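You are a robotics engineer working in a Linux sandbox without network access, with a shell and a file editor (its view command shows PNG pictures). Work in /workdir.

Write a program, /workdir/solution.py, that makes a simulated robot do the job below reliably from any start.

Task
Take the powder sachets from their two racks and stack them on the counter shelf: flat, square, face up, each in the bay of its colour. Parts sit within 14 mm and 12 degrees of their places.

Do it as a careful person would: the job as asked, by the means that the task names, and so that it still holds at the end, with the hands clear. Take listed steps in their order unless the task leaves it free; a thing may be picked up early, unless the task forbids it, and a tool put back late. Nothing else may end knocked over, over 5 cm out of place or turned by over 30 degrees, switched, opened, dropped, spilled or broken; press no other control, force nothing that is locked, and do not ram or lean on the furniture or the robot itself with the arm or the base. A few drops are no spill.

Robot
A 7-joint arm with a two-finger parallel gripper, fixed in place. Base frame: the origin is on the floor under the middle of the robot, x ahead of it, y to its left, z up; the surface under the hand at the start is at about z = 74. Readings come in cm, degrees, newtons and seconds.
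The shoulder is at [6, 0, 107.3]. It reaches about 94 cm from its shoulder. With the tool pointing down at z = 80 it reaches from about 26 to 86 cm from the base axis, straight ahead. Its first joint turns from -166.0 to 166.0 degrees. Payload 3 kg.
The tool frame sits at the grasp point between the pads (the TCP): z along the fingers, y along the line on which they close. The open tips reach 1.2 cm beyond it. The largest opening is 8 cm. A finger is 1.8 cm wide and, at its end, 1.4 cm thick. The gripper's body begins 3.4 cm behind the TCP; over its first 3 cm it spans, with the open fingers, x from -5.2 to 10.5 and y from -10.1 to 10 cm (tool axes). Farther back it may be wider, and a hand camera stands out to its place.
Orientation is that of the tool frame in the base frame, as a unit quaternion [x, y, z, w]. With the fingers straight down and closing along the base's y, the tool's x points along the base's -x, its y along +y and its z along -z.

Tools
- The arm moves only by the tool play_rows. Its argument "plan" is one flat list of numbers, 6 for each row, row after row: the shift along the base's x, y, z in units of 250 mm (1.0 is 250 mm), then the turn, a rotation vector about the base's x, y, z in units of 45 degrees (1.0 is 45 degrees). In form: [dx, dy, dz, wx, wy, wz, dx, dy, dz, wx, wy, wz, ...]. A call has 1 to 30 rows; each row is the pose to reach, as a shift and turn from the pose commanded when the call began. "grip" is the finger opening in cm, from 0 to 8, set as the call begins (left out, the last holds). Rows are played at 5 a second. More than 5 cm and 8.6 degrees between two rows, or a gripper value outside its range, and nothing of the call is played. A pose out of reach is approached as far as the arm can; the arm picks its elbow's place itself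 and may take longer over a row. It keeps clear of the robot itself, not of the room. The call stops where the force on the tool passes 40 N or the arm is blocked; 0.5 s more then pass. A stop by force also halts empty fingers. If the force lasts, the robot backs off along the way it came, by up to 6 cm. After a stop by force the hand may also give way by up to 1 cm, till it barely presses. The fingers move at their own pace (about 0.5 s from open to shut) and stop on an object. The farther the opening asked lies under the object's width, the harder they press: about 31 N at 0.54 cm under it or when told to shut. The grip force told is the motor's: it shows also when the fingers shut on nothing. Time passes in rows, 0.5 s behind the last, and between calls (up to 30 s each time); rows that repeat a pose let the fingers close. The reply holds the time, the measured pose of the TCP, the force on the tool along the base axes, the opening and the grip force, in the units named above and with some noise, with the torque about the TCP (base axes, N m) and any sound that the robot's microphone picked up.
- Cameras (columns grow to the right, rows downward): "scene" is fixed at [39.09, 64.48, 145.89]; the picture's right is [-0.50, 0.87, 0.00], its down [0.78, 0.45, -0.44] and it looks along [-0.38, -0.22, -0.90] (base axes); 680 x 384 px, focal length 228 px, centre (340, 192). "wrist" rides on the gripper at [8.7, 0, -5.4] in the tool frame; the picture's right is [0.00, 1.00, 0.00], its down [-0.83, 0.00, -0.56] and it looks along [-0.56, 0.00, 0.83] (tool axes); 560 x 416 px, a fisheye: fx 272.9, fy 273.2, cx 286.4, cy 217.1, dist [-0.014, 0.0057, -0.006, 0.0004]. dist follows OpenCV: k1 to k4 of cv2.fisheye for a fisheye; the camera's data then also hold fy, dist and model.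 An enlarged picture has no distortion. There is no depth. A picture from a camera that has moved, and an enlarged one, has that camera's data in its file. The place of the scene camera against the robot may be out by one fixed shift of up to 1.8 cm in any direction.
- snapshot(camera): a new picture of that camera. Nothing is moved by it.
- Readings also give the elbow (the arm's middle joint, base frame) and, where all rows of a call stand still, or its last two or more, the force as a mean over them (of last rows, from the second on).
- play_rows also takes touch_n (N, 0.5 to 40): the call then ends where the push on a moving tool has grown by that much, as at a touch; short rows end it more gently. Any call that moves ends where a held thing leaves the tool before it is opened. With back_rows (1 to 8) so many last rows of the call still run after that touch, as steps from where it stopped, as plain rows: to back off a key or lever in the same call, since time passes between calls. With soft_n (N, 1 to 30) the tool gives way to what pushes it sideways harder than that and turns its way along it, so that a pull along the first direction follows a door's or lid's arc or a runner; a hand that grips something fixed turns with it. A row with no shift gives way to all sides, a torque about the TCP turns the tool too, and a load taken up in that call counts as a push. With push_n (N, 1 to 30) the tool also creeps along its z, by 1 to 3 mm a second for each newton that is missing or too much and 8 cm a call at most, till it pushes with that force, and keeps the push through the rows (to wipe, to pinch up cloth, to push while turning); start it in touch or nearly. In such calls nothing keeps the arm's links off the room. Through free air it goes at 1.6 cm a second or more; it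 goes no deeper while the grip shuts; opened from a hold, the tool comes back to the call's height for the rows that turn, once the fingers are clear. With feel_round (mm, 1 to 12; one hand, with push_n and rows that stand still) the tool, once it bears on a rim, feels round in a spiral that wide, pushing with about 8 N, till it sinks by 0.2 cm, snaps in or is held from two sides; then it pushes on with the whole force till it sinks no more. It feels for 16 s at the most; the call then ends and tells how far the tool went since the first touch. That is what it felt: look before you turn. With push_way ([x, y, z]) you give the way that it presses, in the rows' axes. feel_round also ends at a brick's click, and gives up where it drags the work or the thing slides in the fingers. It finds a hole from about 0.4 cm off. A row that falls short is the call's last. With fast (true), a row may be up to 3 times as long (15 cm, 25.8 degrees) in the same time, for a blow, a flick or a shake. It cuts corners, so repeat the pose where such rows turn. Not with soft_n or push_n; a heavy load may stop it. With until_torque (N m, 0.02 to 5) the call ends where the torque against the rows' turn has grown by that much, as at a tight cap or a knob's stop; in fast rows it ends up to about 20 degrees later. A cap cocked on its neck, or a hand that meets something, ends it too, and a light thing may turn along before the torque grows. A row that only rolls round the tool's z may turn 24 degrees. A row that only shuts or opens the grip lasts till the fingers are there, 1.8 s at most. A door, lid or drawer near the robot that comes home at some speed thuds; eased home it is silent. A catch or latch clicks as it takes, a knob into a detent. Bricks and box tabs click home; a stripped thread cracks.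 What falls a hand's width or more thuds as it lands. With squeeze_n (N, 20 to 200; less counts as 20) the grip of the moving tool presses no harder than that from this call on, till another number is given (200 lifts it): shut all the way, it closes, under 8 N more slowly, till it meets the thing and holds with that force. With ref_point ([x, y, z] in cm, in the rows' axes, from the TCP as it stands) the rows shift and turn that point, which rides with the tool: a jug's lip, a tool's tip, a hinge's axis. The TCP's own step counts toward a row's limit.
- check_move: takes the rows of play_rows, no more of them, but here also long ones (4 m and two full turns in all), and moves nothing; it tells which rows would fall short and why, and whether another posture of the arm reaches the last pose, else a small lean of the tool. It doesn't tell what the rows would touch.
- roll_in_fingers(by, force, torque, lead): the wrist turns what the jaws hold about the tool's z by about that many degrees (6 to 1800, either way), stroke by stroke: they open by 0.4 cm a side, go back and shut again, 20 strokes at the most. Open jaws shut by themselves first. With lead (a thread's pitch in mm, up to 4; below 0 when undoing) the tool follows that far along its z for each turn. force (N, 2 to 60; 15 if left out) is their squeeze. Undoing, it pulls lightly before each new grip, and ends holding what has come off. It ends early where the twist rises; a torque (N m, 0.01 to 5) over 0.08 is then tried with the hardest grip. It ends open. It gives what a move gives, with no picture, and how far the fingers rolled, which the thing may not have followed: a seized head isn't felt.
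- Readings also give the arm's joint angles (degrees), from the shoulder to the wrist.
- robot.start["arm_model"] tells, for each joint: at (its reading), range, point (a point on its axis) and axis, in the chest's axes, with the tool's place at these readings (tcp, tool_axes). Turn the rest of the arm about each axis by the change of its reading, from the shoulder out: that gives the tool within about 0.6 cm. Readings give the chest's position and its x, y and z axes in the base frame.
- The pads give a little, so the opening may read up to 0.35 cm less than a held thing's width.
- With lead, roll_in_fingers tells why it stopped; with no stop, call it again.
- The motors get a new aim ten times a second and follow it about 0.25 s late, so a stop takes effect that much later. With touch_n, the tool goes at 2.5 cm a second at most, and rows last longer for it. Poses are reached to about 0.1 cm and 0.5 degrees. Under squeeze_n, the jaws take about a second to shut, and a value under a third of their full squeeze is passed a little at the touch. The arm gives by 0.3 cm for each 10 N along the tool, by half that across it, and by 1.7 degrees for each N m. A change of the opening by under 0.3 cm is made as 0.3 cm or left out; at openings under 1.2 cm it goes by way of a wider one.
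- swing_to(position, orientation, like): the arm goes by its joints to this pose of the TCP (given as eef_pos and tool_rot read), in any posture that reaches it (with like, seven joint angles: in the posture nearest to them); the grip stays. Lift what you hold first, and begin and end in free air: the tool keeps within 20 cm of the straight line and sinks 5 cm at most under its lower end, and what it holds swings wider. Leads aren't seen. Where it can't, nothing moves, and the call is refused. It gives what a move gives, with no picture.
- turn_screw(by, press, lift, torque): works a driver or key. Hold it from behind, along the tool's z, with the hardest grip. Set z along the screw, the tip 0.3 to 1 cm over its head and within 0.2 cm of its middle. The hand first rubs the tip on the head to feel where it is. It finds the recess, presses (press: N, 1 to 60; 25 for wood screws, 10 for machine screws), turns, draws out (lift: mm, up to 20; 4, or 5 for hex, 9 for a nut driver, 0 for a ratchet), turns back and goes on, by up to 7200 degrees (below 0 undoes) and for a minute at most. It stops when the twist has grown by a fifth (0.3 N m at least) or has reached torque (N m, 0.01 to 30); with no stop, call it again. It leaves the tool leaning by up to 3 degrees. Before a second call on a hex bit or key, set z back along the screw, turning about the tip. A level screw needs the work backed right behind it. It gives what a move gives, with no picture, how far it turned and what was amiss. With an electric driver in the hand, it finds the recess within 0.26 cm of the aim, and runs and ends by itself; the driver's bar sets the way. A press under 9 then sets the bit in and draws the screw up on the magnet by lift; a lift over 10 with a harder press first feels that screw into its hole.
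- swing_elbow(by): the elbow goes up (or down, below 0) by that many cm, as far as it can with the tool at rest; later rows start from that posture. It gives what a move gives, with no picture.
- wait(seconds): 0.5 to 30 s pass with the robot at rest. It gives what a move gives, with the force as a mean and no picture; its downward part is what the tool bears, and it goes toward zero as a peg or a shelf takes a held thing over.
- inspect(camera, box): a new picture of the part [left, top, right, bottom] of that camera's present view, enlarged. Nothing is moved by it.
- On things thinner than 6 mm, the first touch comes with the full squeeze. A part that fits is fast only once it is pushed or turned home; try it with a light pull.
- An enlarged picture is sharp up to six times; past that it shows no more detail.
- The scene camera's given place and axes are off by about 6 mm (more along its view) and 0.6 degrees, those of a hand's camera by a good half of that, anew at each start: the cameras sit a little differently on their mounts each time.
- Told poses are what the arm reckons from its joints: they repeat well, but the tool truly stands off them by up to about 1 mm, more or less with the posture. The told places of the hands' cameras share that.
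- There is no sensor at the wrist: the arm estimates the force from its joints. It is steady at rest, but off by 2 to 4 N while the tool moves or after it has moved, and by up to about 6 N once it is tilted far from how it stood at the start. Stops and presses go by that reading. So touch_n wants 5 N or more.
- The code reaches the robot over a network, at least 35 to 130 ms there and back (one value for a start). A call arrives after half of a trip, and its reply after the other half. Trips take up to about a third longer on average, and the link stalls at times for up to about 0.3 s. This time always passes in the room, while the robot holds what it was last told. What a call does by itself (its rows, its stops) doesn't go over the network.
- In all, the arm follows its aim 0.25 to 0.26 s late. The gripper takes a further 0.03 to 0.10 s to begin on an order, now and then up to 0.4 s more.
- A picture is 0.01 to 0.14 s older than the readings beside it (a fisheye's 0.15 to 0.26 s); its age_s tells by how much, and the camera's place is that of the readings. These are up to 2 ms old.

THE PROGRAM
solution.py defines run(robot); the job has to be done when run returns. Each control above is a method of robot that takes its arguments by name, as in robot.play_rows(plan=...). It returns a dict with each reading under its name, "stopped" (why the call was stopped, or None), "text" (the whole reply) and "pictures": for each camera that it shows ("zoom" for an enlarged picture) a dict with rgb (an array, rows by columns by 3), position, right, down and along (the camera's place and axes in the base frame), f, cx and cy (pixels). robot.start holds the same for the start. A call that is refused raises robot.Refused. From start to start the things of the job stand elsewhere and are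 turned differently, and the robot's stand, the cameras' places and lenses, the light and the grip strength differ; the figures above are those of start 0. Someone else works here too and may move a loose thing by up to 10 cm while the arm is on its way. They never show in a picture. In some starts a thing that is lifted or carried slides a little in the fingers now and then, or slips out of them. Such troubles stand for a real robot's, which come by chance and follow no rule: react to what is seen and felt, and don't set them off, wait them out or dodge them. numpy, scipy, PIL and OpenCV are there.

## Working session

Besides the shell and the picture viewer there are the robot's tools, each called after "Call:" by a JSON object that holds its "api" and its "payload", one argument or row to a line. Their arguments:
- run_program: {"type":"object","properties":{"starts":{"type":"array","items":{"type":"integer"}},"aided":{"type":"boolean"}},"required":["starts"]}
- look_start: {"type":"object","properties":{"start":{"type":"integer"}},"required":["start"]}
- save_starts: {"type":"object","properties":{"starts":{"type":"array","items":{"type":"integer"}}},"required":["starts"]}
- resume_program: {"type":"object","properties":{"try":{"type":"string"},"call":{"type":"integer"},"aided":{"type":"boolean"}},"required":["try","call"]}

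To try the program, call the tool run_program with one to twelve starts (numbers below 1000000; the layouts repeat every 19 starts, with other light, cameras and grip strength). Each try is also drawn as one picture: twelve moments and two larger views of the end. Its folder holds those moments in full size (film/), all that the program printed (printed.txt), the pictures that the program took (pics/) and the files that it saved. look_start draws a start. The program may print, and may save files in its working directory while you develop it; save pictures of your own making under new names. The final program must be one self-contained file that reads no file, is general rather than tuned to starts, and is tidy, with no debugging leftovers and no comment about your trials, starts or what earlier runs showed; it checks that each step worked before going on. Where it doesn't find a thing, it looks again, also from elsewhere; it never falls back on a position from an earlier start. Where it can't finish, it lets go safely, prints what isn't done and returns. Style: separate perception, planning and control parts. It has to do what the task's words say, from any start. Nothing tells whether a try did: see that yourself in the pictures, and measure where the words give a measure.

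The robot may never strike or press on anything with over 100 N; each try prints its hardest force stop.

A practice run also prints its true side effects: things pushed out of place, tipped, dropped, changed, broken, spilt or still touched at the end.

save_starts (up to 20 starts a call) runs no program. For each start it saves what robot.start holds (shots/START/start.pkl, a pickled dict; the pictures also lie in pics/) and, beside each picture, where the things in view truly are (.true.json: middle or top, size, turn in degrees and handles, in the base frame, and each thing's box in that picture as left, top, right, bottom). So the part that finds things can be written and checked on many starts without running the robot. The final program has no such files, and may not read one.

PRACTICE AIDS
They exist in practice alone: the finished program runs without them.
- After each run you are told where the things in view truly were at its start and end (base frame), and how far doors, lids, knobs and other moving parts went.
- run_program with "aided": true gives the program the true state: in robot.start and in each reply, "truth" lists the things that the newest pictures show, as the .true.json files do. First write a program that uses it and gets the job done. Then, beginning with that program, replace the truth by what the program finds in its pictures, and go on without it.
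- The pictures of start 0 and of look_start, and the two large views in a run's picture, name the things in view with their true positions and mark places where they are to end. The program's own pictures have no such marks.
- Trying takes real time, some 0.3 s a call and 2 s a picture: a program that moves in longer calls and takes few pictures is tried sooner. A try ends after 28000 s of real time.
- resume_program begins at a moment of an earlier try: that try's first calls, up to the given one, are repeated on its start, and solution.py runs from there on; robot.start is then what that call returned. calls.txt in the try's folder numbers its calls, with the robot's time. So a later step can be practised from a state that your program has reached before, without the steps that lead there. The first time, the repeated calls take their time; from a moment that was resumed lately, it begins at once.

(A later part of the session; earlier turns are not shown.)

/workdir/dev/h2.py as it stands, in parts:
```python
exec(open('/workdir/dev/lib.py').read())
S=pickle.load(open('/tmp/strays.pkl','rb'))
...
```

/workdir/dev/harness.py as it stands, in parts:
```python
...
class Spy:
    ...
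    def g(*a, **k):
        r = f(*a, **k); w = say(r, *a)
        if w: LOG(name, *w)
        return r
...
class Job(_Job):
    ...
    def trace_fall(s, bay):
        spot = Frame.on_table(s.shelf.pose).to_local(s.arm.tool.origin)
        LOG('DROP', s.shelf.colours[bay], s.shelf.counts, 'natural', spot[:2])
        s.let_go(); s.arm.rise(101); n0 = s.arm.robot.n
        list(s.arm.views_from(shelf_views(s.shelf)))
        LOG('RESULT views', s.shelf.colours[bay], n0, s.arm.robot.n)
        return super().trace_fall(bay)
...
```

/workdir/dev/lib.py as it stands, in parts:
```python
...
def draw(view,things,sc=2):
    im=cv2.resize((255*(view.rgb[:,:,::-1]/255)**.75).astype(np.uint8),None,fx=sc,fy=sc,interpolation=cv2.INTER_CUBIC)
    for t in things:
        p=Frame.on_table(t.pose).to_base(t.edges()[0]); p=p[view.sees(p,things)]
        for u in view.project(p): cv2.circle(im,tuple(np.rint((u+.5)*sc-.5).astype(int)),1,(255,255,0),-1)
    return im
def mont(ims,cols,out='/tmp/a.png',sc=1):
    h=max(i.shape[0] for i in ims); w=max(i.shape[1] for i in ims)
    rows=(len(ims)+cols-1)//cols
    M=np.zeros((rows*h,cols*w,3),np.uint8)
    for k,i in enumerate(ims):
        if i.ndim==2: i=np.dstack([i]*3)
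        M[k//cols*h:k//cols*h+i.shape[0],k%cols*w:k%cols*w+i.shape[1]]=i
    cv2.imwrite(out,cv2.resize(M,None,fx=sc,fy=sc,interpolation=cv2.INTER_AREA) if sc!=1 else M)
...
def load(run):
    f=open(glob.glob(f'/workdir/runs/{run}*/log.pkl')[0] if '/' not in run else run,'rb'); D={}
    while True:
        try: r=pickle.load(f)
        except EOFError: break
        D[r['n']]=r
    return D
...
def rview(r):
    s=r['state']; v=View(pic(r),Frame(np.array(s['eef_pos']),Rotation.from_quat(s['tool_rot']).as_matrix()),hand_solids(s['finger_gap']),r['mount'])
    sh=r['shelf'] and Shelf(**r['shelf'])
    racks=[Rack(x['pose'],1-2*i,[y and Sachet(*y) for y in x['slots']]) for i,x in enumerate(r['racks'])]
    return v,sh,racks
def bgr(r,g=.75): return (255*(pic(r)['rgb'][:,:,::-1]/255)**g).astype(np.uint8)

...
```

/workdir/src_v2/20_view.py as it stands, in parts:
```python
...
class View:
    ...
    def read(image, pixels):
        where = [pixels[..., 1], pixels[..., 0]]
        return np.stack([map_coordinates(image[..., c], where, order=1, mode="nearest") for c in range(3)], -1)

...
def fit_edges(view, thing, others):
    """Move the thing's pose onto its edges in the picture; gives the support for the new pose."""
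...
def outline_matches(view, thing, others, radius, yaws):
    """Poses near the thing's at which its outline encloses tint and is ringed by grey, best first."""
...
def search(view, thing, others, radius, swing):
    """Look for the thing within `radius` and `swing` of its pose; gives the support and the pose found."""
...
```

Call:
{"api": "run_program", "payload": {
  "starts": [19,20,21,22,23,24,25,26,27,28,29,30]
}}

```text
start 19: the program ran to its end; ended at 476 s after 291 calls; force stops 0; side effects: none; picture: runs/021_start19/film.png
truly, at the start (base frame, cm): washing powder sachet middle [22.4, 51.4, 79.3], turned 135.0 degrees; washing powder sachet middle [24.9, 53.8, 79.3], turned 135.0 degrees; washing powder sachet middle [27.4, 56.3, 79.3], turned 135.0 degrees; washing powder sachet middle [30.0, 58.7, 79.3], turned 135.0 degrees; washing powder sachet middle [32.5, 61.1, 79.3], turned 135.0 degrees; washing powder sachet middle [35.0, 63.6, 79.3], turned 135.0 degrees; washing powder sachet middle [37.5, 66.0, 79.3], turned 135.0 degrees; washing powder sachet middle [40.0, 68.4, 79.3], turned 135.0 degrees; washing powder sachet middle [42.5, 70.9, 79.3], turned 135.0 degrees; washing powder sachet middle [62.6, 5.5, 79.3], turned 0.0 degrees; washing powder sachet middle [65.3, 7.8, 79.3], turned 0.0 degrees; washing powder sachet middle [67.9, 10.1, 79.3], turned 0.0 degrees; washing powder sachet middle [70.6, 12.4, 79.3], turned 0.0 degrees; washing powder sachet middle [73.2, 14.7, 79.3], turned 0.0 degrees; washing powder sachet middle [75.9, 16.9, 79.3], turned 0.0 degrees; washing powder sachet middle [78.5, 19.2, 79.3], turned 0.0 degrees
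truly, at the end (base frame, cm): washing powder sachet middle [22.4, 51.4, 79.3], turned -104.0 degrees; washing powder sachet middle [48.4, 31.8, 78.4], turned -44.0 degrees; washing powder sachet middle [27.5, 56.4, 79.3], turned -104.0 degrees; washing powder sachet middle [48.1, 31.6, 77.0], turned -45.0 degrees; washing powder sachet middle [32.5, 61.2, 79.3], turned -104.0 degrees; washing powder sachet middle [35.0, 63.7, 79.3], turned -104.0 degrees; washing powder sachet middle [37.6, 66.1, 79.3], turned -104.0 degrees; washing powder sachet middle [40.0, 68.7, 79.3], turned -104.0 degrees; washing powder sachet middle [48.3, 31.9, 75.5], turned -45.0 degrees; washing powder sachet middle [62.6, 5.5, 79.3], turned 76.0 degrees; washing powder sachet middle [65.3, 7.8, 79.3], turned 76.0 degrees; washing powder sachet middle [48.8, 32.1, 82.7], turned -45.0 degrees; washing powder sachet middle [70.6, 12.4, 79.3], turned 76.0 degrees; washing powder sachet middle [73.2, 14.7, 79.3], turned 76.0 degrees; washing powder sachet middle [48.7, 32.2, 81.3], turned -45.0 degrees; washing powder sachet middle [78.5, 19.2, 79.3], turned 76.0 degrees
Not done: the orange sachet from slot 7 of the left rack: the shelf was not where expected
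Not done: the green sachet from slot 8 of the left rack: the shelf was not where expected
Not done: 6 sachets are left in the left rack
Not done: 6 sachets are left in the right rack

start 20: the program ran to its end; ended at 678 s after 417 calls; force stops 0; side effects: none; picture: runs/021_start20/film.png
truly, at the start (base frame, cm): washing powder sachet middle [0.5, 47.7, 79.3], turned -45.0 degrees; washing powder sachet middle [2.9, 50.3, 79.3], turned -45.0 degrees; washing powder sachet middle [5.3, 52.8, 79.3], turned -45.0 degrees; washing powder sachet middle [7.7, 55.3, 79.3], turned -45.0 degrees; washing powder sachet middle [10.1, 57.8, 79.3], turned -45.0 degrees; washing powder sachet middle [12.6, 60.4, 79.3], turned -45.0 degrees; washing powder sachet middle [15.0, 62.9, 79.3], turned -45.0 degrees; washing powder sachet middle [17.4, 65.4, 79.3], turned -45.0 degrees; washing powder sachet middle [19.8, 67.9, 79.3], turned -45.0 degrees; washing powder sachet middle [53.3, 12.8, 79.3], turned 0.0 degrees; washing powder sachet middle [55.6, 15.4, 79.3], turned 0.0 degrees; washing powder sachet middle [57.9, 18.0, 79.3], turned 0.0 degrees; washing powder sachet middle [60.3, 20.6, 79.3], turned 0.0 degrees; washing powder sachet middle [62.6, 23.2, 79.3], turned 0.0 degrees; washing powder sachet middle [64.9, 25.8, 79.3], turned 0.0 degrees; washing powder sachet middle [67.3, 28.4, 79.3], turned 0.0 degrees
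truly, at the end (base frame, cm): washing powder sachet middle [25.4, 47.0, 78.4], turned -44.0 degrees; washing powder sachet middle [34.3, 38.8, 78.4], turned -44.0 degrees; washing powder sachet middle [42.8, 30.4, 78.4], turned -45.0 degrees; washing powder sachet middle [34.1, 38.8, 77.0], turned -45.0 degrees; washing powder sachet middle [42.4, 30.3, 75.5], turned -45.0 degrees; washing powder sachet middle [33.8, 38.8, 75.5], turned -45.0 degrees; washing powder sachet middle [42.1, 31.1, 82.7], turned -47.0 degrees; washing powder sachet middle [25.9, 47.4, 82.7], turned -45.0 degrees; washing powder sachet middle [34.4, 38.9, 82.7], turned -45.0 degrees; washing powder sachet middle [26.0, 47.7, 81.3], turned -46.0 degrees; washing powder sachet middle [42.8, 30.6, 81.3], turned -45.0 degrees; washing powder sachet middle [34.1, 38.9, 81.3], turned -44.0 degrees; washing powder sachet middle [42.0, 31.8, 79.9], turned -45.0 degrees; washing powder sachet middle [34.8, 39.4, 79.8], turned -46.0 degrees; washing powder sachet middle [26.1, 47.6, 79.8], turned -45.0 degrees; counter shelf middle [33.8, 39.3, 79.5], turned -45.0 degrees
Done: 18 sachets are stacked.

start 21: the program ran to its end; ended at 719 s after 438 calls; force stops 0; side effects: st orange on the floor; picture: runs/021_start21/film.png
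truly, at the start (base frame, cm): washing powder sachet middle [14.2, 49.4, 79.3], turned -45.0 degrees; washing powder sachet middle [17.1, 51.4, 79.3], turned -45.0 degrees; washing powder sachet middle [20.0, 53.4, 79.3], turned -45.0 degrees; washing powder sachet middle [22.8, 55.4, 79.3], turned -45.0 degrees; washing powder sachet middle [25.7, 57.4, 79.3], turned -45.0 degrees; washing powder sachet middle [28.6, 59.4, 79.3], turned -45.0 degrees; washing powder sachet middle [31.4, 61.4, 79.3], turned -45.0 degrees; washing powder sachet middle [34.3, 63.4, 79.3], turned -45.0 degrees; washing powder sachet middle [37.2, 65.4, 79.3], turned -45.0 degrees; washing powder sachet middle [64.4, 0.6, 79.3], turned 0.0 degrees; washing powder sachet middle [66.7, 3.3, 79.3], turned 0.0 degrees; washing powder sachet middle [68.9, 5.9, 79.3], turned 0.0 degrees; washing powder sachet middle [71.2, 8.6, 79.3], turned 0.0 degrees; washing powder sachet middle [73.5, 11.3, 79.3], turned 0.0 degrees; washing powder sachet middle [75.7, 13.9, 79.3], turned 0.0 degrees; washing powder sachet middle [78.0, 16.6, 79.3], turned 0.0 degrees
truly, at the end (base frame, cm): washing powder sachet middle [40.0, 40.4, 78.4], turned -46.0 degrees; washing powder sachet middle [48.5, 31.8, 78.4], turned -45.0 degrees; washing powder sachet middle [56.4, 23.0, 78.4], turned -45.0 degrees; washing powder sachet middle [47.9, 31.4, 77.0], turned -45.0 degrees; washing powder sachet middle [39.8, 40.6, 77.0], turned -46.0 degrees; washing powder sachet middle [57.0, 23.2, 82.7], turned -45.0 degrees; washing powder sachet middle [39.9, 40.1, 81.3], turned -45.0 degrees; washing powder sachet middle [48.4, 31.6, 82.7], turned -45.0 degrees; washing powder sachet middle [40.5, 40.9,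 79.9], turned -45.0 degrees; washing powder sachet middle [56.8, 23.3, 81.3], turned -45.0 degrees; washing powder sachet middle [48.3, 31.8, 81.3], turned -45.0 degrees; washing powder sachet middle [57.2, 23.5, 79.8], turned -45.0 degrees; washing powder sachet middle [48.9, 32.4, 79.8], turned -45.0 degrees; counter shelf middle [47.9, 32.3, 79.5], turned -45.0 degrees; slotted sachet rack middle [73.0, 10.8, 76.7], turned -40.0 degrees; leaflet middle [69.8, 58.3, 87.3], turned -50.0 degrees
Not done: the orange sachet from slot 9 of the right rack: it fell on the way to the shelf

start 22: the program ran to its end; ended at 658 s after 403 calls; force stops 0; side effects: none; picture: runs/021_start22/film.png
truly, at the start (base frame, cm): washing powder sachet middle [4.7, 50.7, 79.3], turned 135.0 degrees; washing powder sachet middle [6.4, 53.7, 79.3], turned 135.0 degrees; washing powder sachet middle [8.2, 56.7, 79.3], turned 135.0 degrees; washing powder sachet middle [9.9, 59.8, 79.3], turned 135.0 degrees; washing powder sachet middle [11.7, 62.8, 79.3], turned 135.0 degrees; washing powder sachet middle [13.4, 65.9, 79.3], turned 135.0 degrees; washing powder sachet middle [15.1, 68.9, 79.3], turned 135.0 degrees; washing powder sachet middle [16.9, 71.9, 79.3], turned 135.0 degrees; washing powder sachet middle [18.6, 75.0, 79.3], turned 135.0 degrees; washing powder sachet middle [48.8, 3.2, 79.3], turned 135.0 degrees; washing powder sachet middle [51.1, 5.8, 79.3], turned 135.0 degrees; washing powder sachet middle [53.4, 8.4, 79.3], turned 135.0 degrees; washing powder sachet middle [55.7, 11.0, 79.3], turned 135.0 degrees; washing powder sachet middle [58.1, 13.6, 79.3], turned 135.0 degrees; washing powder sachet middle [60.4, 16.2,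 79.3], turned 135.0 degrees; washing powder sachet middle [62.7, 18.8, 79.3], turned 135.0 degrees
truly, at the end (base frame, cm): washing powder sachet middle [25.7, 47.2, 78.4], turned -44.0 degrees; washing powder sachet middle [42.9, 30.4, 78.4], turned -45.0 degrees; washing powder sachet middle [34.4, 39.1, 77.0], turned -45.0 degrees; washing powder sachet middle [25.5, 47.1, 77.0], turned -45.0 degrees; washing powder sachet middle [42.8, 30.5, 77.0], turned -45.0 degrees; washing powder sachet middle [42.5, 30.4, 75.5], turned -45.0 degrees; washing powder sachet middle [33.3, 40.1, 75.5], turned -45.0 degrees; washing powder sachet middle [42.8, 30.2, 82.7], turned -45.0 degrees; washing powder sachet middle [26.0, 47.6, 82.7], turned -45.0 degrees; washing powder sachet middle [34.4, 39.1, 82.7], turned -45.0 degrees; washing powder sachet middle [25.9, 47.5, 81.3], turned -45.0 degrees; washing powder sachet middle [43.0, 30.8, 81.3], turned -45.0 degrees; washing powder sachet middle [33.3, 40.1, 81.3], turned -45.0 degrees; washing powder sachet middle [43.3, 31.0, 79.8], turned -45.0 degrees; washing powder sachet middle [34.2, 39.0, 79.8], turned -44.0 degrees; washing powder sachet middle [26.2, 47.9, 79.8], turned -45.0 degrees
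Done: 18 sachets are stacked.

start 23: the program ran to its end; ended at 833 s after 506 calls; force stops 0; side effects: none; picture: runs/021_start23/film.png
truly, at the start (base frame, cm): washing powder sachet middle [35.9, 40.2, 79.3], turned -90.0 degrees; washing powder sachet middle [39.4, 39.7, 79.3], turned -90.0 degrees; washing powder sachet middle [42.8, 39.3, 79.3], turned -90.0 degrees; washing powder sachet middle [46.3, 38.9, 79.3], turned -90.0 degrees; washing powder sachet middle [49.8, 38.5, 79.3], turned -90.0 degrees; washing powder sachet middle [53.3, 38.0, 79.3], turned -90.0 degrees; washing powder sachet middle [56.7, 37.6, 79.3], turned -90.0 degrees; washing powder sachet middle [60.2, 37.2, 79.3], turned -90.0 degrees; washing powder sachet middle [63.7, 36.7, 79.3], turned -90.0 degrees; washing powder sachet middle [37.6, -25.3, 79.3], turned 0.0 degrees; washing powder sachet middle [41.0, -26.2, 79.3], turned 0.0 degrees; washing powder sachet middle [44.4, -27.1, 79.3], turned 0.0 degrees; washing powder sachet middle [47.7, -28.0, 79.3], turned 0.0 degrees; washing powder sachet middle [51.1, -28.9, 79.3], turned 0.0 degrees; washing powder sachet middle [54.5, -29.8, 79.3], turned 0.0 degrees; washing powder sachet middle [57.9, -30.7, 79.3], turned 0.0 degrees
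truly, at the end (base frame, cm): washing powder sachet middle [51.9, 15.2, 78.4], turned -90.0 degrees; washing powder sachet middle [52.0, 3.3, 78.4], turned -91.0 degrees; washing powder sachet middle [51.6, -8.7, 78.4], turned -90.0 degrees; washing powder sachet middle [51.5, 4.9, 77.0], turned -90.0 degrees; washing powder sachet middle [51.1, 16.9, 77.0], turned -90.0 degrees; washing powder sachet middle [52.2, -8.7, 77.0], turned -90.0 degrees; washing powder sachet middle [51.6, 15.4, 75.5], turned -91.0 degrees; washing powder sachet middle [51.4, -8.5, 75.5], turned -90.0 degrees; washing powder sachet middle [37.7, -25.5, 79.3], turned -13.0 degrees; washing powder sachet middle [52.5, 15.5, 79.9], turned -90.0 degrees; washing powder sachet middle [51.8, 4.0, 82.7], turned -91.0 degrees; washing powder sachet middle [35.0, 0.9, 75.7], turned 138.0 degrees; washing powder sachet middle [52.1, -8.9, 81.3], turned -90.0 degrees; washing powder sachet middle [52.0, 3.3, 81.3], turned -90.0 degrees; washing powder sachet middle [52.5, -8.6, 79.9], turned -90.0 degrees; washing powder sachet middle [52.5, 4.9, 79.8], turned -90.0 degrees
Not done: the orange sachet from slot 9 of the right rack: it fell on the way to the shelf
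Not done: the orange sachet from slot 4 of the right rack: it fell on the way to the shelf
Not done: the green sachet from slot 1 of the right rack: the shelf was not where expected
Not done: 1 sachets are left in the right rack

start 24: the program ran to its end; ended at 633 s after 388 calls; force stops 0; side effects: none; picture: runs/021_start24/film.png
truly, at the start (base frame, cm): washing powder sachet middle [20.2, 61.3, 79.3], turned 0.0 degrees; washing powder sachet middle [22.5, 63.9, 79.3], turned 0.0 degrees; washing powder sachet middle [24.9, 66.5, 79.3], turned 0.0 degrees; washing powder sachet middle [27.3, 69.0, 79.3], turned 0.0 degrees; washing powder sachet middle [29.7, 71.6, 79.3], turned 0.0 degrees; washing powder sachet middle [32.1, 74.1, 79.3], turned 0.0 degrees; washing powder sachet middle [34.5, 76.7, 79.3], turned 0.0 degrees; washing powder sachet middle [36.9, 79.3, 79.3], turned 0.0 degrees; washing powder sachet middle [39.3, 81.8, 79.3], turned 0.0 degrees; washing powder sachet middle [58.9, 13.1, 79.3], turned 0.0 degrees; washing powder sachet middle [61.2, 15.7, 79.3], turned 0.0 degrees; washing powder sachet middle [63.6, 18.3, 79.3], turned 0.0 degrees; washing powder sachet middle [65.9, 20.9, 79.3], turned 0.0 degrees; washing powder sachet middle [68.2, 23.5, 79.3], turned 0.0 degrees; washing powder sachet middle [70.6, 26.1, 79.3], turned 0.0 degrees; washing powder sachet middle [72.9, 28.7, 79.3], turned 0.0 degrees
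truly, at the end (base frame, cm): washing powder sachet middle [39.9, 54.3, 78.4], turned -45.0 degrees; washing powder sachet middle [48.3, 45.7, 78.4], turned -45.0 degrees; washing powder sachet middle [24.8, 66.3, 79.3], turned -133.0 degrees; washing powder sachet middle [48.1, 45.7, 76.9], turned -45.0 degrees; washing powder sachet middle [31.8, 74.0, 79.3], turned -133.0 degrees; washing powder sachet middle [39.5, 54.2, 75.5], turned -45.0 degrees; washing powder sachet middle [36.5, 79.2, 79.3], turned -133.0 degrees; washing powder sachet middle [47.8, 45.9, 75.5], turned -45.0 degrees; washing powder sachet middle [58.6, 12.8, 79.3], turned 34.0 degrees; washing powder sachet middle [39.8, 54.4, 82.7], turned -45.0 degrees; washing powder sachet middle [48.3, 46.1, 82.7], turned -44.0 degrees; washing powder sachet middle [39.6, 54.1, 81.3], turned -45.0 degrees; washing powder sachet middle [68.0, 23.3, 79.3], turned 35.0 degrees; washing powder sachet middle [72.7, 28.5, 79.3], turned 35.0 degrees; washing powder sachet middle [48.9, 46.5, 79.8], turned -45.0 degrees; washing powder sachet middle [40.5, 55.0, 79.8], turned -45.0 degrees
Not done: the green sachet from slot 8 of the left rack: the shelf was not where expected
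Not done: 3 sachets are left in the left rack
Not done: 3 sachets are left in the right rack

start 25: the program ran to its end; ended at 639 s after 403 calls; force stops 0; side effects: none; picture: runs/021_start25/film.png
truly, at the start (base frame, cm): washing powder sachet middle [14.2, 42.7, 79.3], turned 0.0 degrees; washing powder sachet middle [16.6, 45.2, 79.3], turned 0.0 degrees; washing powder sachet middle [19.0, 47.7, 79.3], turned 0.0 degrees; washing powder sachet middle [21.4, 50.2, 79.3], turned 0.0 degrees; washing powder sachet middle [23.8, 52.8, 79.3], turned 0.0 degrees; washing powder sachet middle [26.3, 55.3, 79.3], turned 0.0 degrees; washing powder sachet middle [28.7, 57.8, 79.3], turned 0.0 degrees; washing powder sachet middle [31.1, 60.4, 79.3], turned 0.0 degrees; washing powder sachet middle [33.5, 62.9, 79.3], turned 0.0 degrees; washing powder sachet middle [57.2, -6.1, 79.3], turned 0.0 degrees; washing powder sachet middle [59.9, -3.9, 79.3], turned 0.0 degrees; washing powder sachet middle [62.5, -1.6, 79.3], turned 0.0 degrees; washing powder sachet middle [65.2, 0.6, 79.3], turned 0.0 degrees; washing powder sachet middle [67.9, 2.9, 79.3], turned 0.0 degrees; washing powder sachet middle [70.6, 5.2, 79.3], turned 0.0 degrees; washing powder sachet middle [73.2, 7.4, 79.3], turned 0.0 degrees
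truly, at the end (base frame, cm): washing powder sachet middle [36.2, 36.5, 78.4], turned -44.0 degrees; washing powder sachet middle [44.9, 28.3, 78.4], turned -45.0 degrees; washing powder sachet middle [53.2, 19.5, 78.4], turned -44.0 degrees; washing powder sachet middle [43.7, 29.3, 77.0], turned -45.0 degrees; washing powder sachet middle [36.0, 36.4, 77.0], turned -45.0 degrees; washing powder sachet middle [44.2, 28.4, 75.5], turned -45.0 degrees; washing powder sachet middle [53.4, 19.7, 82.7], turned -45.0 degrees; washing powder sachet middle [36.4, 36.6, 82.7], turned -45.0 degrees; washing powder sachet middle [44.9, 28.1, 82.7], turned -45.0 degrees; washing powder sachet middle [36.1, 36.6, 81.3], turned -45.0 degrees; washing powder sachet middle [53.0, 19.6, 81.3], turned -45.0 degrees; washing powder sachet middle [44.9, 28.4, 81.3], turned -45.0 degrees; washing powder sachet middle [53.7, 20.1, 79.8], turned -46.0 degrees; washing powder sachet middle [44.8, 28.9, 79.8], turned -45.0 degrees; washing powder sachet middle [36.7, 37.1, 79.8], turned -45.0 degrees; counter shelf middle [44.4, 28.7, 79.5], turned -45.0 degrees
Done: 18 sachets are stacked.

start 26: the program ran to its end; ended at 711 s after 427 calls; force stops 0; side effects: none; picture: runs/021_start26/film.png
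truly, at the start (base frame, cm): washing powder sachet middle [15.8, 55.8, 79.3], turned 0.0 degrees; washing powder sachet middle [18.7, 57.8, 79.3], turned 0.0 degrees; washing powder sachet middle [21.5, 59.8, 79.3], turned 0.0 degrees; washing powder sachet middle [24.4, 61.8, 79.3], turned 0.0 degrees; washing powder sachet middle [27.3, 63.8, 79.3], turned 0.0 degrees; washing powder sachet middle [30.2, 65.7, 79.3], turned 0.0 degrees; washing powder sachet middle [33.0, 67.7, 79.3], turned 0.0 degrees; washing powder sachet middle [35.9, 69.7, 79.3], turned 0.0 degrees; washing powder sachet middle [38.8, 71.7, 79.3], turned 0.0 degrees; washing powder sachet middle [68.1, 14.2, 79.3], turned 0.0 degrees; washing powder sachet middle [70.7, 16.5, 79.3], turned 0.0 degrees; washing powder sachet middle [73.3, 18.9, 79.3], turned 0.0 degrees; washing powder sachet middle [75.9, 21.2, 79.3], turned 0.0 degrees; washing powder sachet middle [78.5, 23.6, 79.3], turned 0.0 degrees; washing powder sachet middle [81.1, 25.9, 79.3], turned 0.0 degrees; washing powder sachet middle [83.7, 28.3, 79.3], turned 0.0 degrees
truly, at the end (base frame, cm): washing powder sachet middle [40.2, 47.5, 78.4], turned -45.0 degrees; washing powder sachet middle [48.6, 39.0, 78.4], turned -44.0 degrees; washing powder sachet middle [57.0, 30.4, 78.4], turned -45.0 degrees; washing powder sachet middle [48.7, 39.2, 77.0], turned -45.0 degrees; washing powder sachet middle [39.7, 47.7, 77.0], turned -45.0 degrees; washing powder sachet middle [56.7, 30.4, 75.5], turned -45.0 degrees; washing powder sachet middle [48.1, 39.3, 75.5], turned -45.0 degrees; washing powder sachet middle [57.0, 30.4, 82.8], turned -45.0 degrees; washing powder sachet middle [39.9, 47.5, 82.7], turned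 -44.0 degrees; washing powder sachet middle [48.7, 39.0, 82.7], turned -45.0 degrees; washing powder sachet middle [39.6, 47.1, 81.3], turned -45.0 degrees; washing powder sachet middle [57.2, 30.7, 81.3], turned -45.0 degrees; washing powder sachet middle [48.4, 39.0, 81.3], turned -45.0 degrees; washing powder sachet middle [57.5, 30.9, 79.9], turned -45.0 degrees; washing powder sachet middle [48.9, 39.3, 79.8], turned -45.0 degrees; washing powder sachet middle [40.5, 47.9, 79.8], turned -45.0 degrees
Done: 18 sachets are stacked.

start 27: the program ran to its end; ended at 650 s after 406 calls; force stops 0; side effects: none; picture: runs/021_start27/film.png
truly, at the start (base frame, cm): washing powder sachet middle [4.6, 53.6, 79.3], turned 0.0 degrees; washing powder sachet middle [7.3, 55.9, 79.3], turned 0.0 degrees; washing powder sachet middle [9.9, 58.2, 79.3], turned 0.0 degrees; washing powder sachet middle [12.6, 60.4, 79.3], turned 0.0 degrees; washing powder sachet middle [15.3, 62.7, 79.3], turned 0.0 degrees; washing powder sachet middle [17.9, 65.0, 79.3], turned 0.0 degrees; washing powder sachet middle [20.6, 67.3, 79.3], turned 0.0 degrees; washing powder sachet middle [23.2, 69.5, 79.3], turned 0.0 degrees; washing powder sachet middle [25.9, 71.8, 79.3], turned 0.0 degrees; washing powder sachet middle [54.1, 2.5, 79.3], turned 0.0 degrees; washing powder sachet middle [56.4, 5.2, 79.3], turned 0.0 degrees; washing powder sachet middle [58.6, 7.9, 79.3], turned 0.0 degrees; washing powder sachet middle [60.8, 10.6, 79.3], turned 0.0 degrees; washing powder sachet middle [63.0, 13.4, 79.3], turned 0.0 degrees; washing powder sachet middle [65.3, 16.1, 79.3], turned 0.0 degrees; washing powder sachet middle [67.5, 18.8, 79.3], turned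 0.0 degrees
truly, at the end (base frame, cm): washing powder sachet middle [41.5, 39.1, 78.4], turned -45.0 degrees; washing powder sachet middle [49.7, 30.3, 78.4], turned -45.0 degrees; washing powder sachet middle [40.1, 39.9, 77.0], turned -45.0 degrees; washing powder sachet middle [32.8, 47.5, 75.5], turned -45.0 degrees; washing powder sachet middle [49.6, 30.0, 82.8], turned -45.0 degrees; washing powder sachet middle [32.8, 47.6, 82.7], turned -45.0 degrees; washing powder sachet middle [40.9, 39.8, 82.7], turned -47.0 degrees; washing powder sachet middle [32.4, 47.0, 81.3], turned -45.0 degrees; washing powder sachet middle [49.6, 30.8, 81.3], turned -45.0 degrees; washing powder sachet middle [41.4, 39.3, 81.3], turned -44.0 degrees; washing powder sachet middle [40.6, 40.3, 79.8], turned -45.0 degrees; washing powder sachet middle [33.3, 48.1, 79.8], turned -45.0 degrees; counter shelf middle [40.8, 39.3, 79.5], turned -45.0 degrees; slotted sachet rack middle [63.1, 13.4, 76.7], turned -39.0 degrees; leaflet middle [63.2, 61.5, 87.3], turned -32.0 degrees
Done: 18 sachets are stacked.

start 28: the program ran to its end; ended at 785 s after 472 calls; force stops 0; side effects: none; picture: runs/021_start28/film.png
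truly, at the start (base frame, cm): washing powder sachet middle [10.5, 63.5, 79.3], turned 0.0 degrees; washing powder sachet middle [12.8, 66.1, 79.3], turned 0.0 degrees; washing powder sachet middle [15.1, 68.8, 79.3], turned 0.0 degrees; washing powder sachet middle [17.4, 71.4, 79.3], turned 0.0 degrees; washing powder sachet middle [19.7, 74.1, 79.3], turned 0.0 degrees; washing powder sachet middle [21.9, 76.7, 79.3], turned 0.0 degrees; washing powder sachet middle [24.2, 79.4, 79.3], turned 0.0 degrees; washing powder sachet middle [26.5, 82.0, 79.3], turned 0.0 degrees; washing powder sachet middle [28.8, 84.7, 79.3], turned 0.0 degrees; washing powder sachet middle [58.5, 19.9, 79.3], turned -45.0 degrees; washing powder sachet middle [61.4, 21.9, 79.3], turned -45.0 degrees; washing powder sachet middle [64.3, 23.8, 79.3], turned -45.0 degrees; washing powder sachet middle [67.2, 25.8, 79.3], turned -45.0 degrees; washing powder sachet middle [70.1, 27.7, 79.3], turned -45.0 degrees; washing powder sachet middle [73.1, 29.7, 79.3], turned -45.0 degrees; washing powder sachet middle [76.0, 31.7, 79.3], turned -45.0 degrees
truly, at the end (base frame, cm): washing powder sachet middle [36.1, 57.7, 78.4], turned -44.0 degrees; washing powder sachet middle [44.4, 49.8, 78.4], turned -45.0 degrees; washing powder sachet middle [52.8, 40.5, 78.4], turned -45.0 degrees; washing powder sachet middle [45.0, 49.7, 77.0], turned -45.0 degrees; washing powder sachet middle [35.9, 57.4, 77.0], turned -45.0 degrees; washing powder sachet middle [52.9, 40.9, 75.5], turned -45.0 degrees; washing powder sachet middle [43.3, 50.2, 75.5], turned -45.0 degrees; washing powder sachet middle [53.3, 40.8, 82.8], turned -45.0 degrees; washing powder sachet middle [36.0, 58.0,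 82.7], turned -45.0 degrees; washing powder sachet middle [44.6, 49.3, 82.7], turned -45.0 degrees; washing powder sachet middle [35.9, 59.1, 81.3], turned -46.0 degrees; washing powder sachet middle [53.3, 41.1, 81.3], turned -45.0 degrees; washing powder sachet middle [45.0, 49.5, 81.3], turned -45.0 degrees; washing powder sachet middle [45.2, 49.8, 79.8], turned -45.0 degrees; washing powder sachet middle [36.9, 58.6, 79.8], turned -45.0 degrees; counter shelf middle [44.4, 50.0, 79.5], turned -45.0 degrees
Done: 18 sachets are stacked.

start 29: the program ran to its end; ended at 715 s after 426 calls; force stops 0; side effects: none; picture: runs/021_start29/film.png
truly, at the start (base frame, cm): washing powder sachet middle [13.8, 60.9, 79.3], turned 0.0 degrees; washing powder sachet middle [15.9, 63.7, 79.3], turned 0.0 degrees; washing powder sachet middle [18.0, 66.5, 79.3], turned 0.0 degrees; washing powder sachet middle [20.0, 69.3, 79.3], turned 0.0 degrees; washing powder sachet middle [22.1, 72.1, 79.3], turned 0.0 degrees; washing powder sachet middle [24.2, 75.0, 79.3], turned 0.0 degrees; washing powder sachet middle [26.3, 77.8, 79.3], turned 0.0 degrees; washing powder sachet middle [28.3, 80.6, 79.3], turned 0.0 degrees; washing powder sachet middle [30.4, 83.4, 79.3], turned 0.0 degrees; washing powder sachet middle [57.4, 14.1, 79.3], turned 0.0 degrees; washing powder sachet middle [59.4, 17.0, 79.3], turned 0.0 degrees; washing powder sachet middle [61.4, 19.9, 79.3], turned 0.0 degrees; washing powder sachet middle [63.4, 22.7, 79.3], turned 0.0 degrees; washing powder sachet middle [65.4, 25.6, 79.3], turned 0.0 degrees; washing powder sachet middle [67.4, 28.5, 79.3], turned 0.0 degrees; washing powder sachet middle [69.3, 31.4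, 79.3], turned 0.0 degrees
truly, at the end (base frame, cm): washing powder sachet middle [33.0, 54.6, 78.4], turned -46.0 degrees; washing powder sachet middle [41.3, 45.8, 78.4], turned -45.0 degrees; washing powder sachet middle [49.6, 37.3, 77.0], turned -45.0 degrees; washing powder sachet middle [32.8, 54.5, 75.5], turned -45.0 degrees; washing powder sachet middle [49.8, 37.2, 82.7], turned -45.0 degrees; washing powder sachet middle [33.1, 54.7, 82.8], turned -45.0 degrees; washing powder sachet middle [41.6, 46.0, 82.7], turned -45.0 degrees; washing powder sachet middle [32.6, 54.4, 81.3], turned -45.0 degrees; washing powder sachet middle [50.2, 37.9, 81.3], turned -45.0 degrees; washing powder sachet middle [41.7, 46.4, 81.3], turned -46.0 degrees; washing powder sachet middle [41.8, 46.3, 79.8], turned -45.0 degrees; washing powder sachet middle [33.4, 55.0, 79.9], turned -45.0 degrees; counter shelf middle [40.8, 46.4, 79.5], turned -45.0 degrees; slotted sachet rack middle [65.4, 25.6, 76.7], turned -35.0 degrees
Done: 18 sachets are stacked.

start 30: the program ran to its end; ended at 659 s after 415 calls; force stops 0; side effects: none; picture: runs/021_start30/film.png
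truly, at the start (base frame, cm): washing powder sachet middle [25.4, 47.2, 79.3], turned -45.0 degrees; washing powder sachet middle [28.2, 49.3, 79.3], turned -45.0 degrees; washing powder sachet middle [31.0, 51.4, 79.3], turned -45.0 degrees; washing powder sachet middle [33.9, 53.4, 79.3], turned -45.0 degrees; washing powder sachet middle [36.7, 55.5, 79.3], turned -45.0 degrees; washing powder sachet middle [39.5, 57.6, 79.3], turned -45.0 degrees; washing powder sachet middle [42.3, 59.6, 79.3], turned -45.0 degrees; washing powder sachet middle [45.2, 61.7, 79.3], turned -45.0 degrees; washing powder sachet middle [48.0, 63.7, 79.3], turned -45.0 degrees; washing powder sachet middle [71.0, -7.3, 79.3], turned -45.0 degrees; washing powder sachet middle [73.0, -4.4, 79.3], turned -45.0 degrees; washing powder sachet middle [74.9, -1.4, 79.3], turned -45.0 degrees; washing powder sachet middle [76.8, 1.5, 79.3], turned -45.0 degrees; washing powder sachet middle [78.7, 4.4, 79.3], turned -45.0 degrees; washing powder sachet middle [80.6, 7.3, 79.3], turned -45.0 degrees; washing powder sachet middle [82.5, 10.3, 79.3], turned -45.0 degrees
truly, at the end (base frame, cm): washing powder sachet middle [47.2, 33.3, 78.4], turned -45.0 degrees; washing powder sachet middle [55.6, 24.7, 78.4], turned -45.0 degrees; washing powder sachet middle [63.9, 16.2, 78.4], turned -45.0 degrees; washing powder sachet middle [55.5, 24.8, 76.9], turned -45.0 degrees; washing powder sachet middle [47.3, 33.6, 77.0], turned -45.0 degrees; washing powder sachet middle [63.8, 16.1, 76.9], turned -45.0 degrees; washing powder sachet middle [47.0, 33.4, 75.5], turned -45.0 degrees; washing powder sachet middle [63.8, 16.5, 75.5], turned -45.0 degrees; washing powder sachet middle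 [55.1, 25.1, 75.5], turned -45.0 degrees; washing powder sachet middle [64.2, 16.4, 82.7], turned -45.0 degrees; washing powder sachet middle [47.2, 33.5, 82.8], turned -45.0 degrees; washing powder sachet middle [55.5, 24.8, 82.7], turned -45.0 degrees; washing powder sachet middle [46.9, 33.1, 81.3], turned -45.0 degrees; washing powder sachet middle [64.1, 16.4, 81.3], turned -45.0 degrees; washing powder sachet middle [55.7, 24.9, 81.3], turned -45.0 degrees; washing powder sachet middle [64.6, 16.8, 79.8], turned -45.0 degrees
Done: 18 sachets are stacked.
```

```bash
cd /workdir; for d in runs/021_start*; do echo "== $d"; grep '!!' $d/out.txt | cut -c1-120 | sort | uniq -c; grep 'left the tool\|^DROP' $d/out.txt | cut -c1-60; done; grep -n -B12 -A14 'SETBACK the shelf' runs/021_start24/out.txt | cut -c1-170 | head -70
```

```text
== runs/021_start19
     12 !! SETBACK the shelf was not where expected
== runs/021_start20
      1 !! SETBACK it slipped out of the fingers
   #235 play_ 391.0 [64.83, 25.86, 91.21] F [1.6, 0.1, -0.4]
== runs/021_start21
      1 !! SETBACK it fell on the way to the shelf
   #114 play_ 182.1 [40.67, 39.32, 95.97] F [0.0, -0.2, 1.1]
DROP orange [3, 0, 0] natural [-0.05 10.14]
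== runs/021_start22
== runs/021_start23
      2 !! SETBACK it fell on the way to the shelf
      9 !! SETBACK the shelf was not where expected
   #103 play_ 161.2 [52.29, 12.09, 95.97] F [0.6, -0.7, -0.7
DROP orange [3, 0, 0] natural [0.49 8.22]
   #142 play_ 224.8 [50.81, 3.75, 95.96] F [0.9, -0.4, 0.1] 
DROP orange [3, 0, 0] natural [-1.   -0.11]
== runs/021_start24
      7 !! SETBACK the shelf was not where expected
== runs/021_start25
== runs/021_start26
== runs/021_start27
== runs/021_start28
      2 !! SETBACK it slipped out of the fingers
      1 !! SETBACK the shelf was not where expected
   #184 play_ 310.3 [45.58, 48.63, 85.86] F [-2.7, -0.9, 0.3
DROP purple [6, 0, 0] natural [ 0.02 -1.81]
   #350 play_ 601.4 [14.68, 67.99, 88.2] F [-1.8, -1.0, 0.0]
   #423 play_ 720.2 [58.22, 19.88, 87.51] F [-1.8, -0.8, 1.6
== runs/021_start29
      1 !! SETBACK it slipped out of the fingers
   #72 play_ 111.4 [16.97, 65.23, 87.52] F [2.0, -1.1, 0.9] 
== runs/021_start30
50-   #49 play_ 72.3 [27.58, 68.87, 83.28] F [2.8, -1.0, -0.2] g 2.33 0.1 q [74, 47, -1, 83, 1, 50, -65] 
51-   #50 play_ 74.3 [27.57, 68.87, 82.1] F [2.0, 0.1, 1.1] g 1.74 0.0 q [74, 49, -1, 83, 1, 49, -65] 
52-   #51 play_ 75.8 [27.58, 68.87, 82.11] F [2.5, 0.2, 1.5] g 1.24 27.0 q [74, 49, -1, 83, 1, 49, -65] 
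53-   #52 pic
54-   #53 play_ 78.5 [27.56, 68.88, 95.99] F [2.2, 0.8, -2.4] g 1.24 26.9 q [72, 37, 0, 81, 0, 62, -64] 
55-   #54 play_ 80.5 [40.65, 53.42, 95.97] F [1.9, -1.7, 1.0] g 1.24 27.5 q [56, 24, 6, 102, -20, 60, -153] 
56-   #55 pic
57-best_fit the shelf 0.0 [47.88 46.28 45.11] [0. 0. 0.]
58-best_fit the shelf 0.0 [47.88 46.28 45.11] [0. 0. 0.]
59-   #56 swing 86.2 [45.82, 44.14, 104.01] F [2.4, -2.5, 0.1] g 1.24 27.1 q [47, 14, 1, 103, 0, 71, 3] 
60-   #58 pic
61-best_fit the shelf 0.873 [47.86 46.29 45.14] [-0.02  0.01  0.03]
62:!! SETBACK the shelf was not where expected
63-   #59 play_ 90.4 [40.64, 53.48, 96.0] F [3.1, -1.7, 1.1] g 1.24 27.7 q [39, 26, 25, 101, -30, 63, -147] 
64-   #60 pic
65-best_fit the shelf 0.87 [47.94 46.37 45.71] [0.08 0.07 0.57]
66-   #61 play_ 92.4 [40.68, 53.47, 85.83] F [2.9, -1.7, 0.8] g 1.24 27.2 q [42, 35, 20, 102, -35, 53, -143] 
67-   #62 play_ 95.0 [41.06, 53.0, 83.54] F [2.7, -0.1, 1.7] g 1.24 27.1 q [42, 37, 20, 103, -36, 51, -142] 
68-stood -0.06
69-   #63 play_ 96.5 [41.06, 53.0, 83.54] F [2.8, 0.0, 2.3] g 2.33 0.0 q [42, 37, 20, 103, -36, 51, -142] 
70-   #64 play_ 98.5 [40.03, 54.18, 82.95] F [3.0, -1.3, 2.1] g 2.33 0.2 q [32, 39, 27, 105, -26, 42, -152] 
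71-   #65 play_ 100.6 [38.37, 55.65, 82.46] F [4.0, -1.0, -1.5] g 4.25 0.0 q [34, 40, 27, 105, -26, 42, -150] 
72-   #66 play_ 102.4 [38.3, 55.62, 99.56] F [2.8, -0.6, -0.7] g 4.25 0.1 q [30, 24, 34, 102, -16, 59, -156] 
73-   #68 pic
74-best_fit the shelf 0.958 [47.91 46.31 45.15] [-0.03 -0.06 -0.56]
75-match_band 0 1 74.8 0.861 [-0.4 -0.6  0. ]
76-match_band 0 1 77.7 0.528 [ 0.2 -0.8  0. ]
--
357-   #293 play_ 482.2 [29.88, 71.48, 83.28] F [3.8, -0.1, 0.9] g 2.26 0.1 q [70, 54, 3, 71, -3, 55, -64] 
358-   #294 play_ 484.4 [29.91, 71.49, 82.13] F [1.7, 0.6, 0.1] g 1.64 0.0 q [70, 55, 3, 71, -3, 54, -64] 
359-   #295 play_ 486.1 [29.91, 71.49, 82.13] F [1.7, 0.6, 0.1] g 1.24 27.0 q [70, 55, 3, 71, -3, 54, -64] 
360-   #296 pic
361-   #297 play_ 488.8 [29.92, 71.49, 95.94] F [3.5, -2.3, 0.3] g 1.24 27.2 q [70, 45, 3, 68, -2, 67, -65] 
362-   #298 play_ 492.3 [57.68, 36.56, 96.09] F [2.8, -0.2, 1.4] g 1.24 26.9 q [36, 21, 3, 108, -22, 52, -172] 
363-   #299 pic
364-best_fit the shelf 0.0 [47.89 46.26 45.16] [0. 0. 0.]
365-best_fit the shelf 0.135 [54.11 42.6  71.39] [ 6.22 -3.66 26.23]
366-   #300 swing 498.2 [45.76, 44.2, 103.93] F [2.0, -3.2, -1.6] g 1.24 27.0 q [47, 14, 1, 103, 0, 71, 3] 
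367-   #302 pic
368-best_fit the shelf 0.864 [47.89 46.25 45.13] [ 0.   -0.02 -0.03]
369:!! SETBACK the shelf was not where expected
370-   #303 play_ 502.5 [57.72, 36.45, 96.07] F [2.5, -0.9, -0.7] g 1.24 26.8 q [24, 22, 16, 108, -28, 53, -169] 
371-   #304 pic
372-best_fit the shelf 0.169 [47.44 41.09 46.44] [-0.46 -5.16  1.31]
373-best_fit the shelf 0.177 [50.   43.06 65.11] [ 2.1  -3.19 19.98]
374-   #305 swing 508.2 [45.79, 44.15, 103.95] F [4.7, -1.9, -0.6] g 1.24 26.7 q [44, 14, 4, 103, 0, 71, 3] 
375-   #307 pic
376-best_fit the shelf 0.854 [47.89 46.26 45.17] [-0.01  0.02  0.04]
377:!! SETBACK the shelf was not where expected
378-   #308 play_ 512.5 [57.72, 36.52, 96.01] F [3.4, -2.5, 0.7] g 1.24 28.0 q [24, 22, 16, 108, -28, 53, -169] 
379-   #309 pic
380-best_fit the shelf 0.0 [47.89 46.26 45.17] [0. 0. 0.]
381-best_fit the shelf 0.22 [50.86 40.34 59.44] [ 2.98 -5.92 14.27]
382-   #310 swing 518.2 [45.76, 44.21, 103.97] F [3.2, -2.1, -1.3] g 1.24 27.0 q [45, 14, 3, 103, 0, 71, 3] 
383-   #312 pic
384-best_fit the shelf 0.862 [47.91 46.29 45.13] [ 0.03  0.02 -0.04]
385:!! SETBACK the shelf was not where expected
386-   #313 play_ 522.4 [57.73, 36.47, 96.03] F [1.7, -2.4, 1.0] g 1.24 27.5 q [24, 22, 16, 108, -27, 53, -169] 
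387-   #314 pic
388-best_fit the shelf 0.207 [45.53 43.05 49.21] [-2.38 -3.23  4.08]
389-best_fit the shelf 0.173 [51.52 40.44 65.25] [ 3.61 -5.85 20.12]
390-   #315 swing 528.3 [45.74, 44.24, 103.99] F [2.5, -2.1, -1.9] g 1.24 26.9 q [45, 14, 3, 103, 0, 71, 3] 
391-   #317 pic
392-best_fit the shelf 0.864 [47.9  46.27 45.18] [-0.01 -0.01  0.05]
393:!! SETBACK the shelf was not where expected
394-   #318 play_ 532.4 [57.79, 36.49, 95.98] F [3.7, 0.5, 3.1] g 1.24 26.5 q [24, 22, 16, 108, -28, 53, -169] 
395-   #319 pic
396-best_fit the shelf 0.0 [47.9  46.27 45.18] [0. 0. 0.]
397-best_fit the shelf 0.181 [51.08 40.35 63.29] [ 3.18 -5.93 18.11]
398-   #320 swing 538.1 [45.74, 44.25, 103.99] F [4.5, -2.5, -1.8] g 1.24 26.9 q [44, 14, 4, 103, 0, 71, 3] 
```

View /workdir/runs/021_start21/film.png

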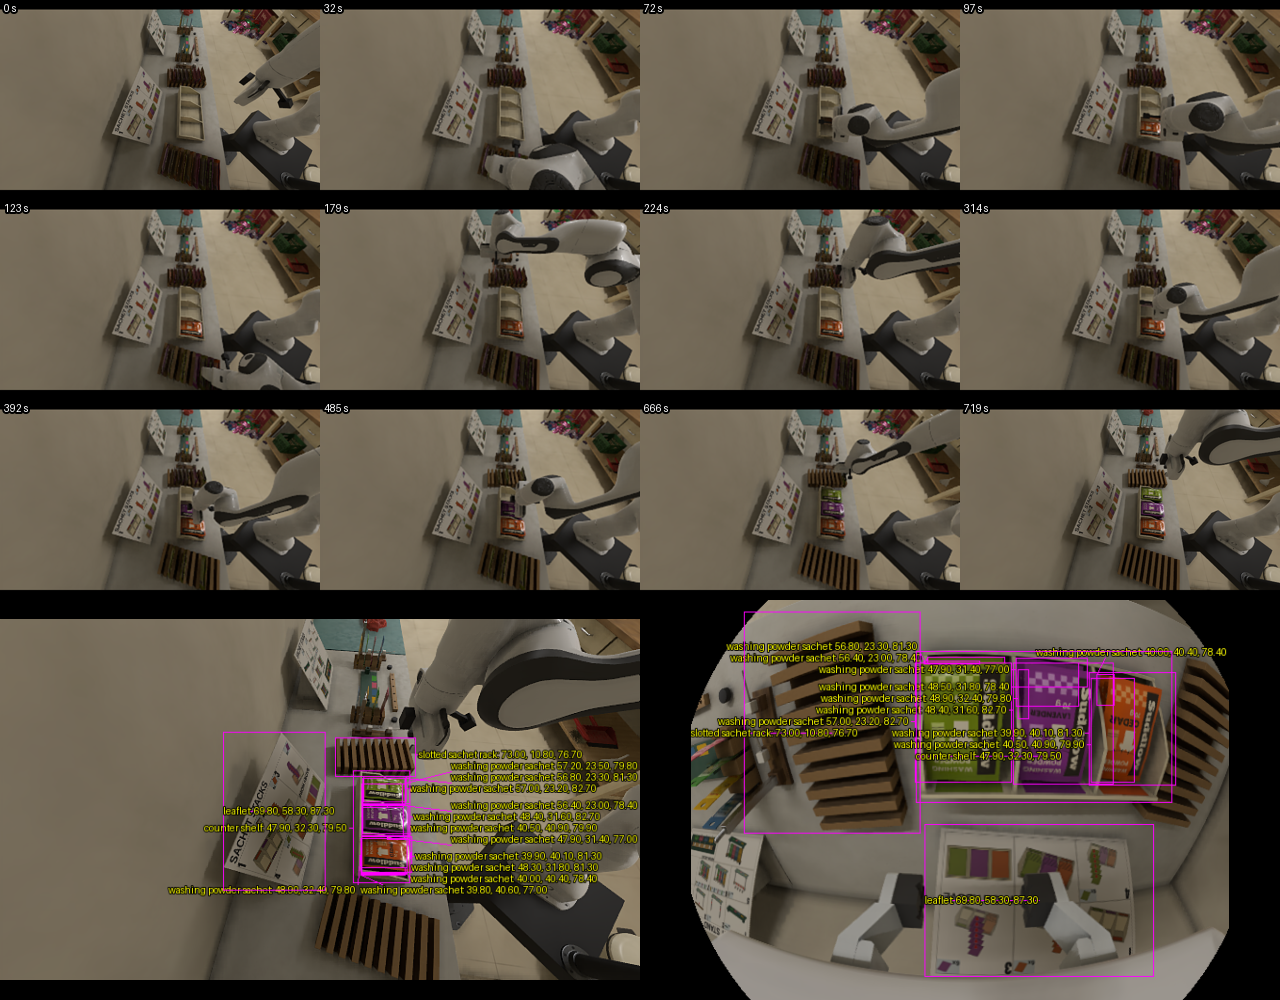

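```bash
cd /workdir; cat > dev/h3.py <<'E'
exec(open('/workdir/dev/lib.py').read())
import re
ims=[]
for s in (19,23,24,28):
    L=open(f'runs/021_start{s}/out.txt').read().split('\n'); D=load(f'/workdir/runs/021_start{s}/log.pkl')
    ns=[]
    for i,l in enumerate(L):
        if 'SETBACK the shelf' in l:
            p=[int(re.search(r'#(\d+)',x).group(1)) for x in L[max(0,i-14):i] if x.endswith(' pic')]
            ns.append([n for n in p if D[n]['state']['eef_pos'][2]<97][-1])
    print(s,ns)
    for n in (ns[0],ns[-1])[:len(ns)]:
        v,sh,racks=rview(D[n]); g=replace(sh); sup=fit_edges(v,g,racks)
        print(n,sup,g.pose-sh.pose,outline_matches(v,g,racks,0.,g.pose[2:])[0][0],v.grey,sh.counts)
        ims.append(draw(v,[sh],1))
for s in (21,23):
    L=open(f'runs/021_start{s}/out.txt').read().split('\n'); D=load(f'/workdir/runs/021_start{s}/log.pkl')
    for l in L:
        if l.startswith('RESULT views'): ims.append(bgr(D[int(l.split()[3])+3]))
mont(ims,4,sc=.7)
E
python3 dev/h3.py; grep -h -B4 'left the tool' runs/021_start2[13]/out.txt | cut -c1-150
```

```text
19 [44, 49, 54, 59, 64, 69, 216, 221, 226, 231, 236, 241]
44 0.8183962264150944 [ 0.01  0.03 -0.05] 0.30741086602211 [0.1  0.18] [0, 0, 0]
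241 0.7841409691629956 [-0.01  0.06 -0.17] 0.28694432973861694 [0.09 0.17] [0, 6, 0]
23 [315, 320, 325, 425, 430, 435, 440, 445, 450]
315 0.764102564102564 [-0.01  0.02 -0.02] 0.3839213252067566 [0.05 0.17] [4, 6, 0]
450 0.6946564885496184 [ 0.   -0.03  0.05] 0.3923971652984619 [0.04 0.16] [4, 6, 5]
24 [55, 299, 304, 309, 314, 319, 324]
55 0.7712264150943396 [ 0.11 -0.06  0.21] 0.3865436315536499 [0.06 0.15] [0, 0, 0]
324 0.7230769230769231 [-0.16 -0.05  0.16] 0.375201940536499 [0.04 0.13] [6, 6, 0]
28 [382]
382 0.48846153846153845 [-0.08  0.18  0.05] 0.7858850955963135 [0.02 0.09] [6, 6, 3]
   #110 play_ 175.0 [81.64, 21.36, 82.19] F [0.8, -1.2, 1.3] g 1.71 0.0 q [15, 64, 2, 55, -2, 61, 56] 
   #111 play_ 176.7 [81.63, 21.36, 82.22] F [1.2, -1.9, 0.6] g 1.2 42.2 q [15, 64, 2, 54, -2, 62, 56] 
   #112 pic
   #113 play_ 179.4 [81.64, 21.36, 95.92] F [-0.3, -1.0, -0.5] g 1.2 42.4 q [15, 55, 2, 50, -2, 75, 56] 
   #114 play_ 182.1 [40.67, 39.32, 95.97] F [0.0, -0.2, 1.1] g 0.0 31.9 q [34, 6, 19, 129, -23, 50, 23] stopped in row 11: the held thing left the too
--
   #99 play_ 154.2 [64.77, -32.56, 82.09] F [1.2, -0.2, 0.8] g 1.73 0.1 q [-30, 40, 1, 98, -1, 42, 77] 
   #100 play_ 155.9 [64.74, -32.6, 82.09] F [1.1, -0.8, 0.9] g 1.23 32.6 q [-30, 40, 1, 98, -1, 42, 77] 
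   #101 pic
   #102 play_ 158.6 [64.69, -32.54, 96.02] F [1.7, -0.6, -0.5] g 1.23 32.5 q [-29, 28, 0, 97, 0, 56, 76] 
   #103 play_ 161.2 [52.29, 12.09, 95.97] F [0.6, -0.7, -0.7] g 0.0 23.7 q [-3, 0, 22, 136, -19, 51, 35] stopped in row 10: the held thing left the to
--
   #138 play_ 217.2 [47.83, -28.03, 82.08] F [0.3, 0.3, 0.1] g 1.69 0.1 q [-24, 20, -8, 136, 7, 24, 66] 
   #139 play_ 218.8 [47.83, -28.03, 82.1] F [0.3, 0.0, -0.1] g 1.23 32.9 q [-24, 20, -8, 136, 7, 24, 67] 
   #140 pic
   #141 play_ 221.5 [47.81, -28.06, 96.05] F [1.4, 0.8, -1.0] g 1.23 32.8 q [-22, 1, -12, 135, 0, 44, 71] 
   #142 play_ 224.8 [50.81, 3.75, 95.96] F [0.9, -0.4, 0.1] g 0.0 26.0 q [4, -2, 2, 137, -5, 55, -101] stopped in row 14: the held thing left the tool
```

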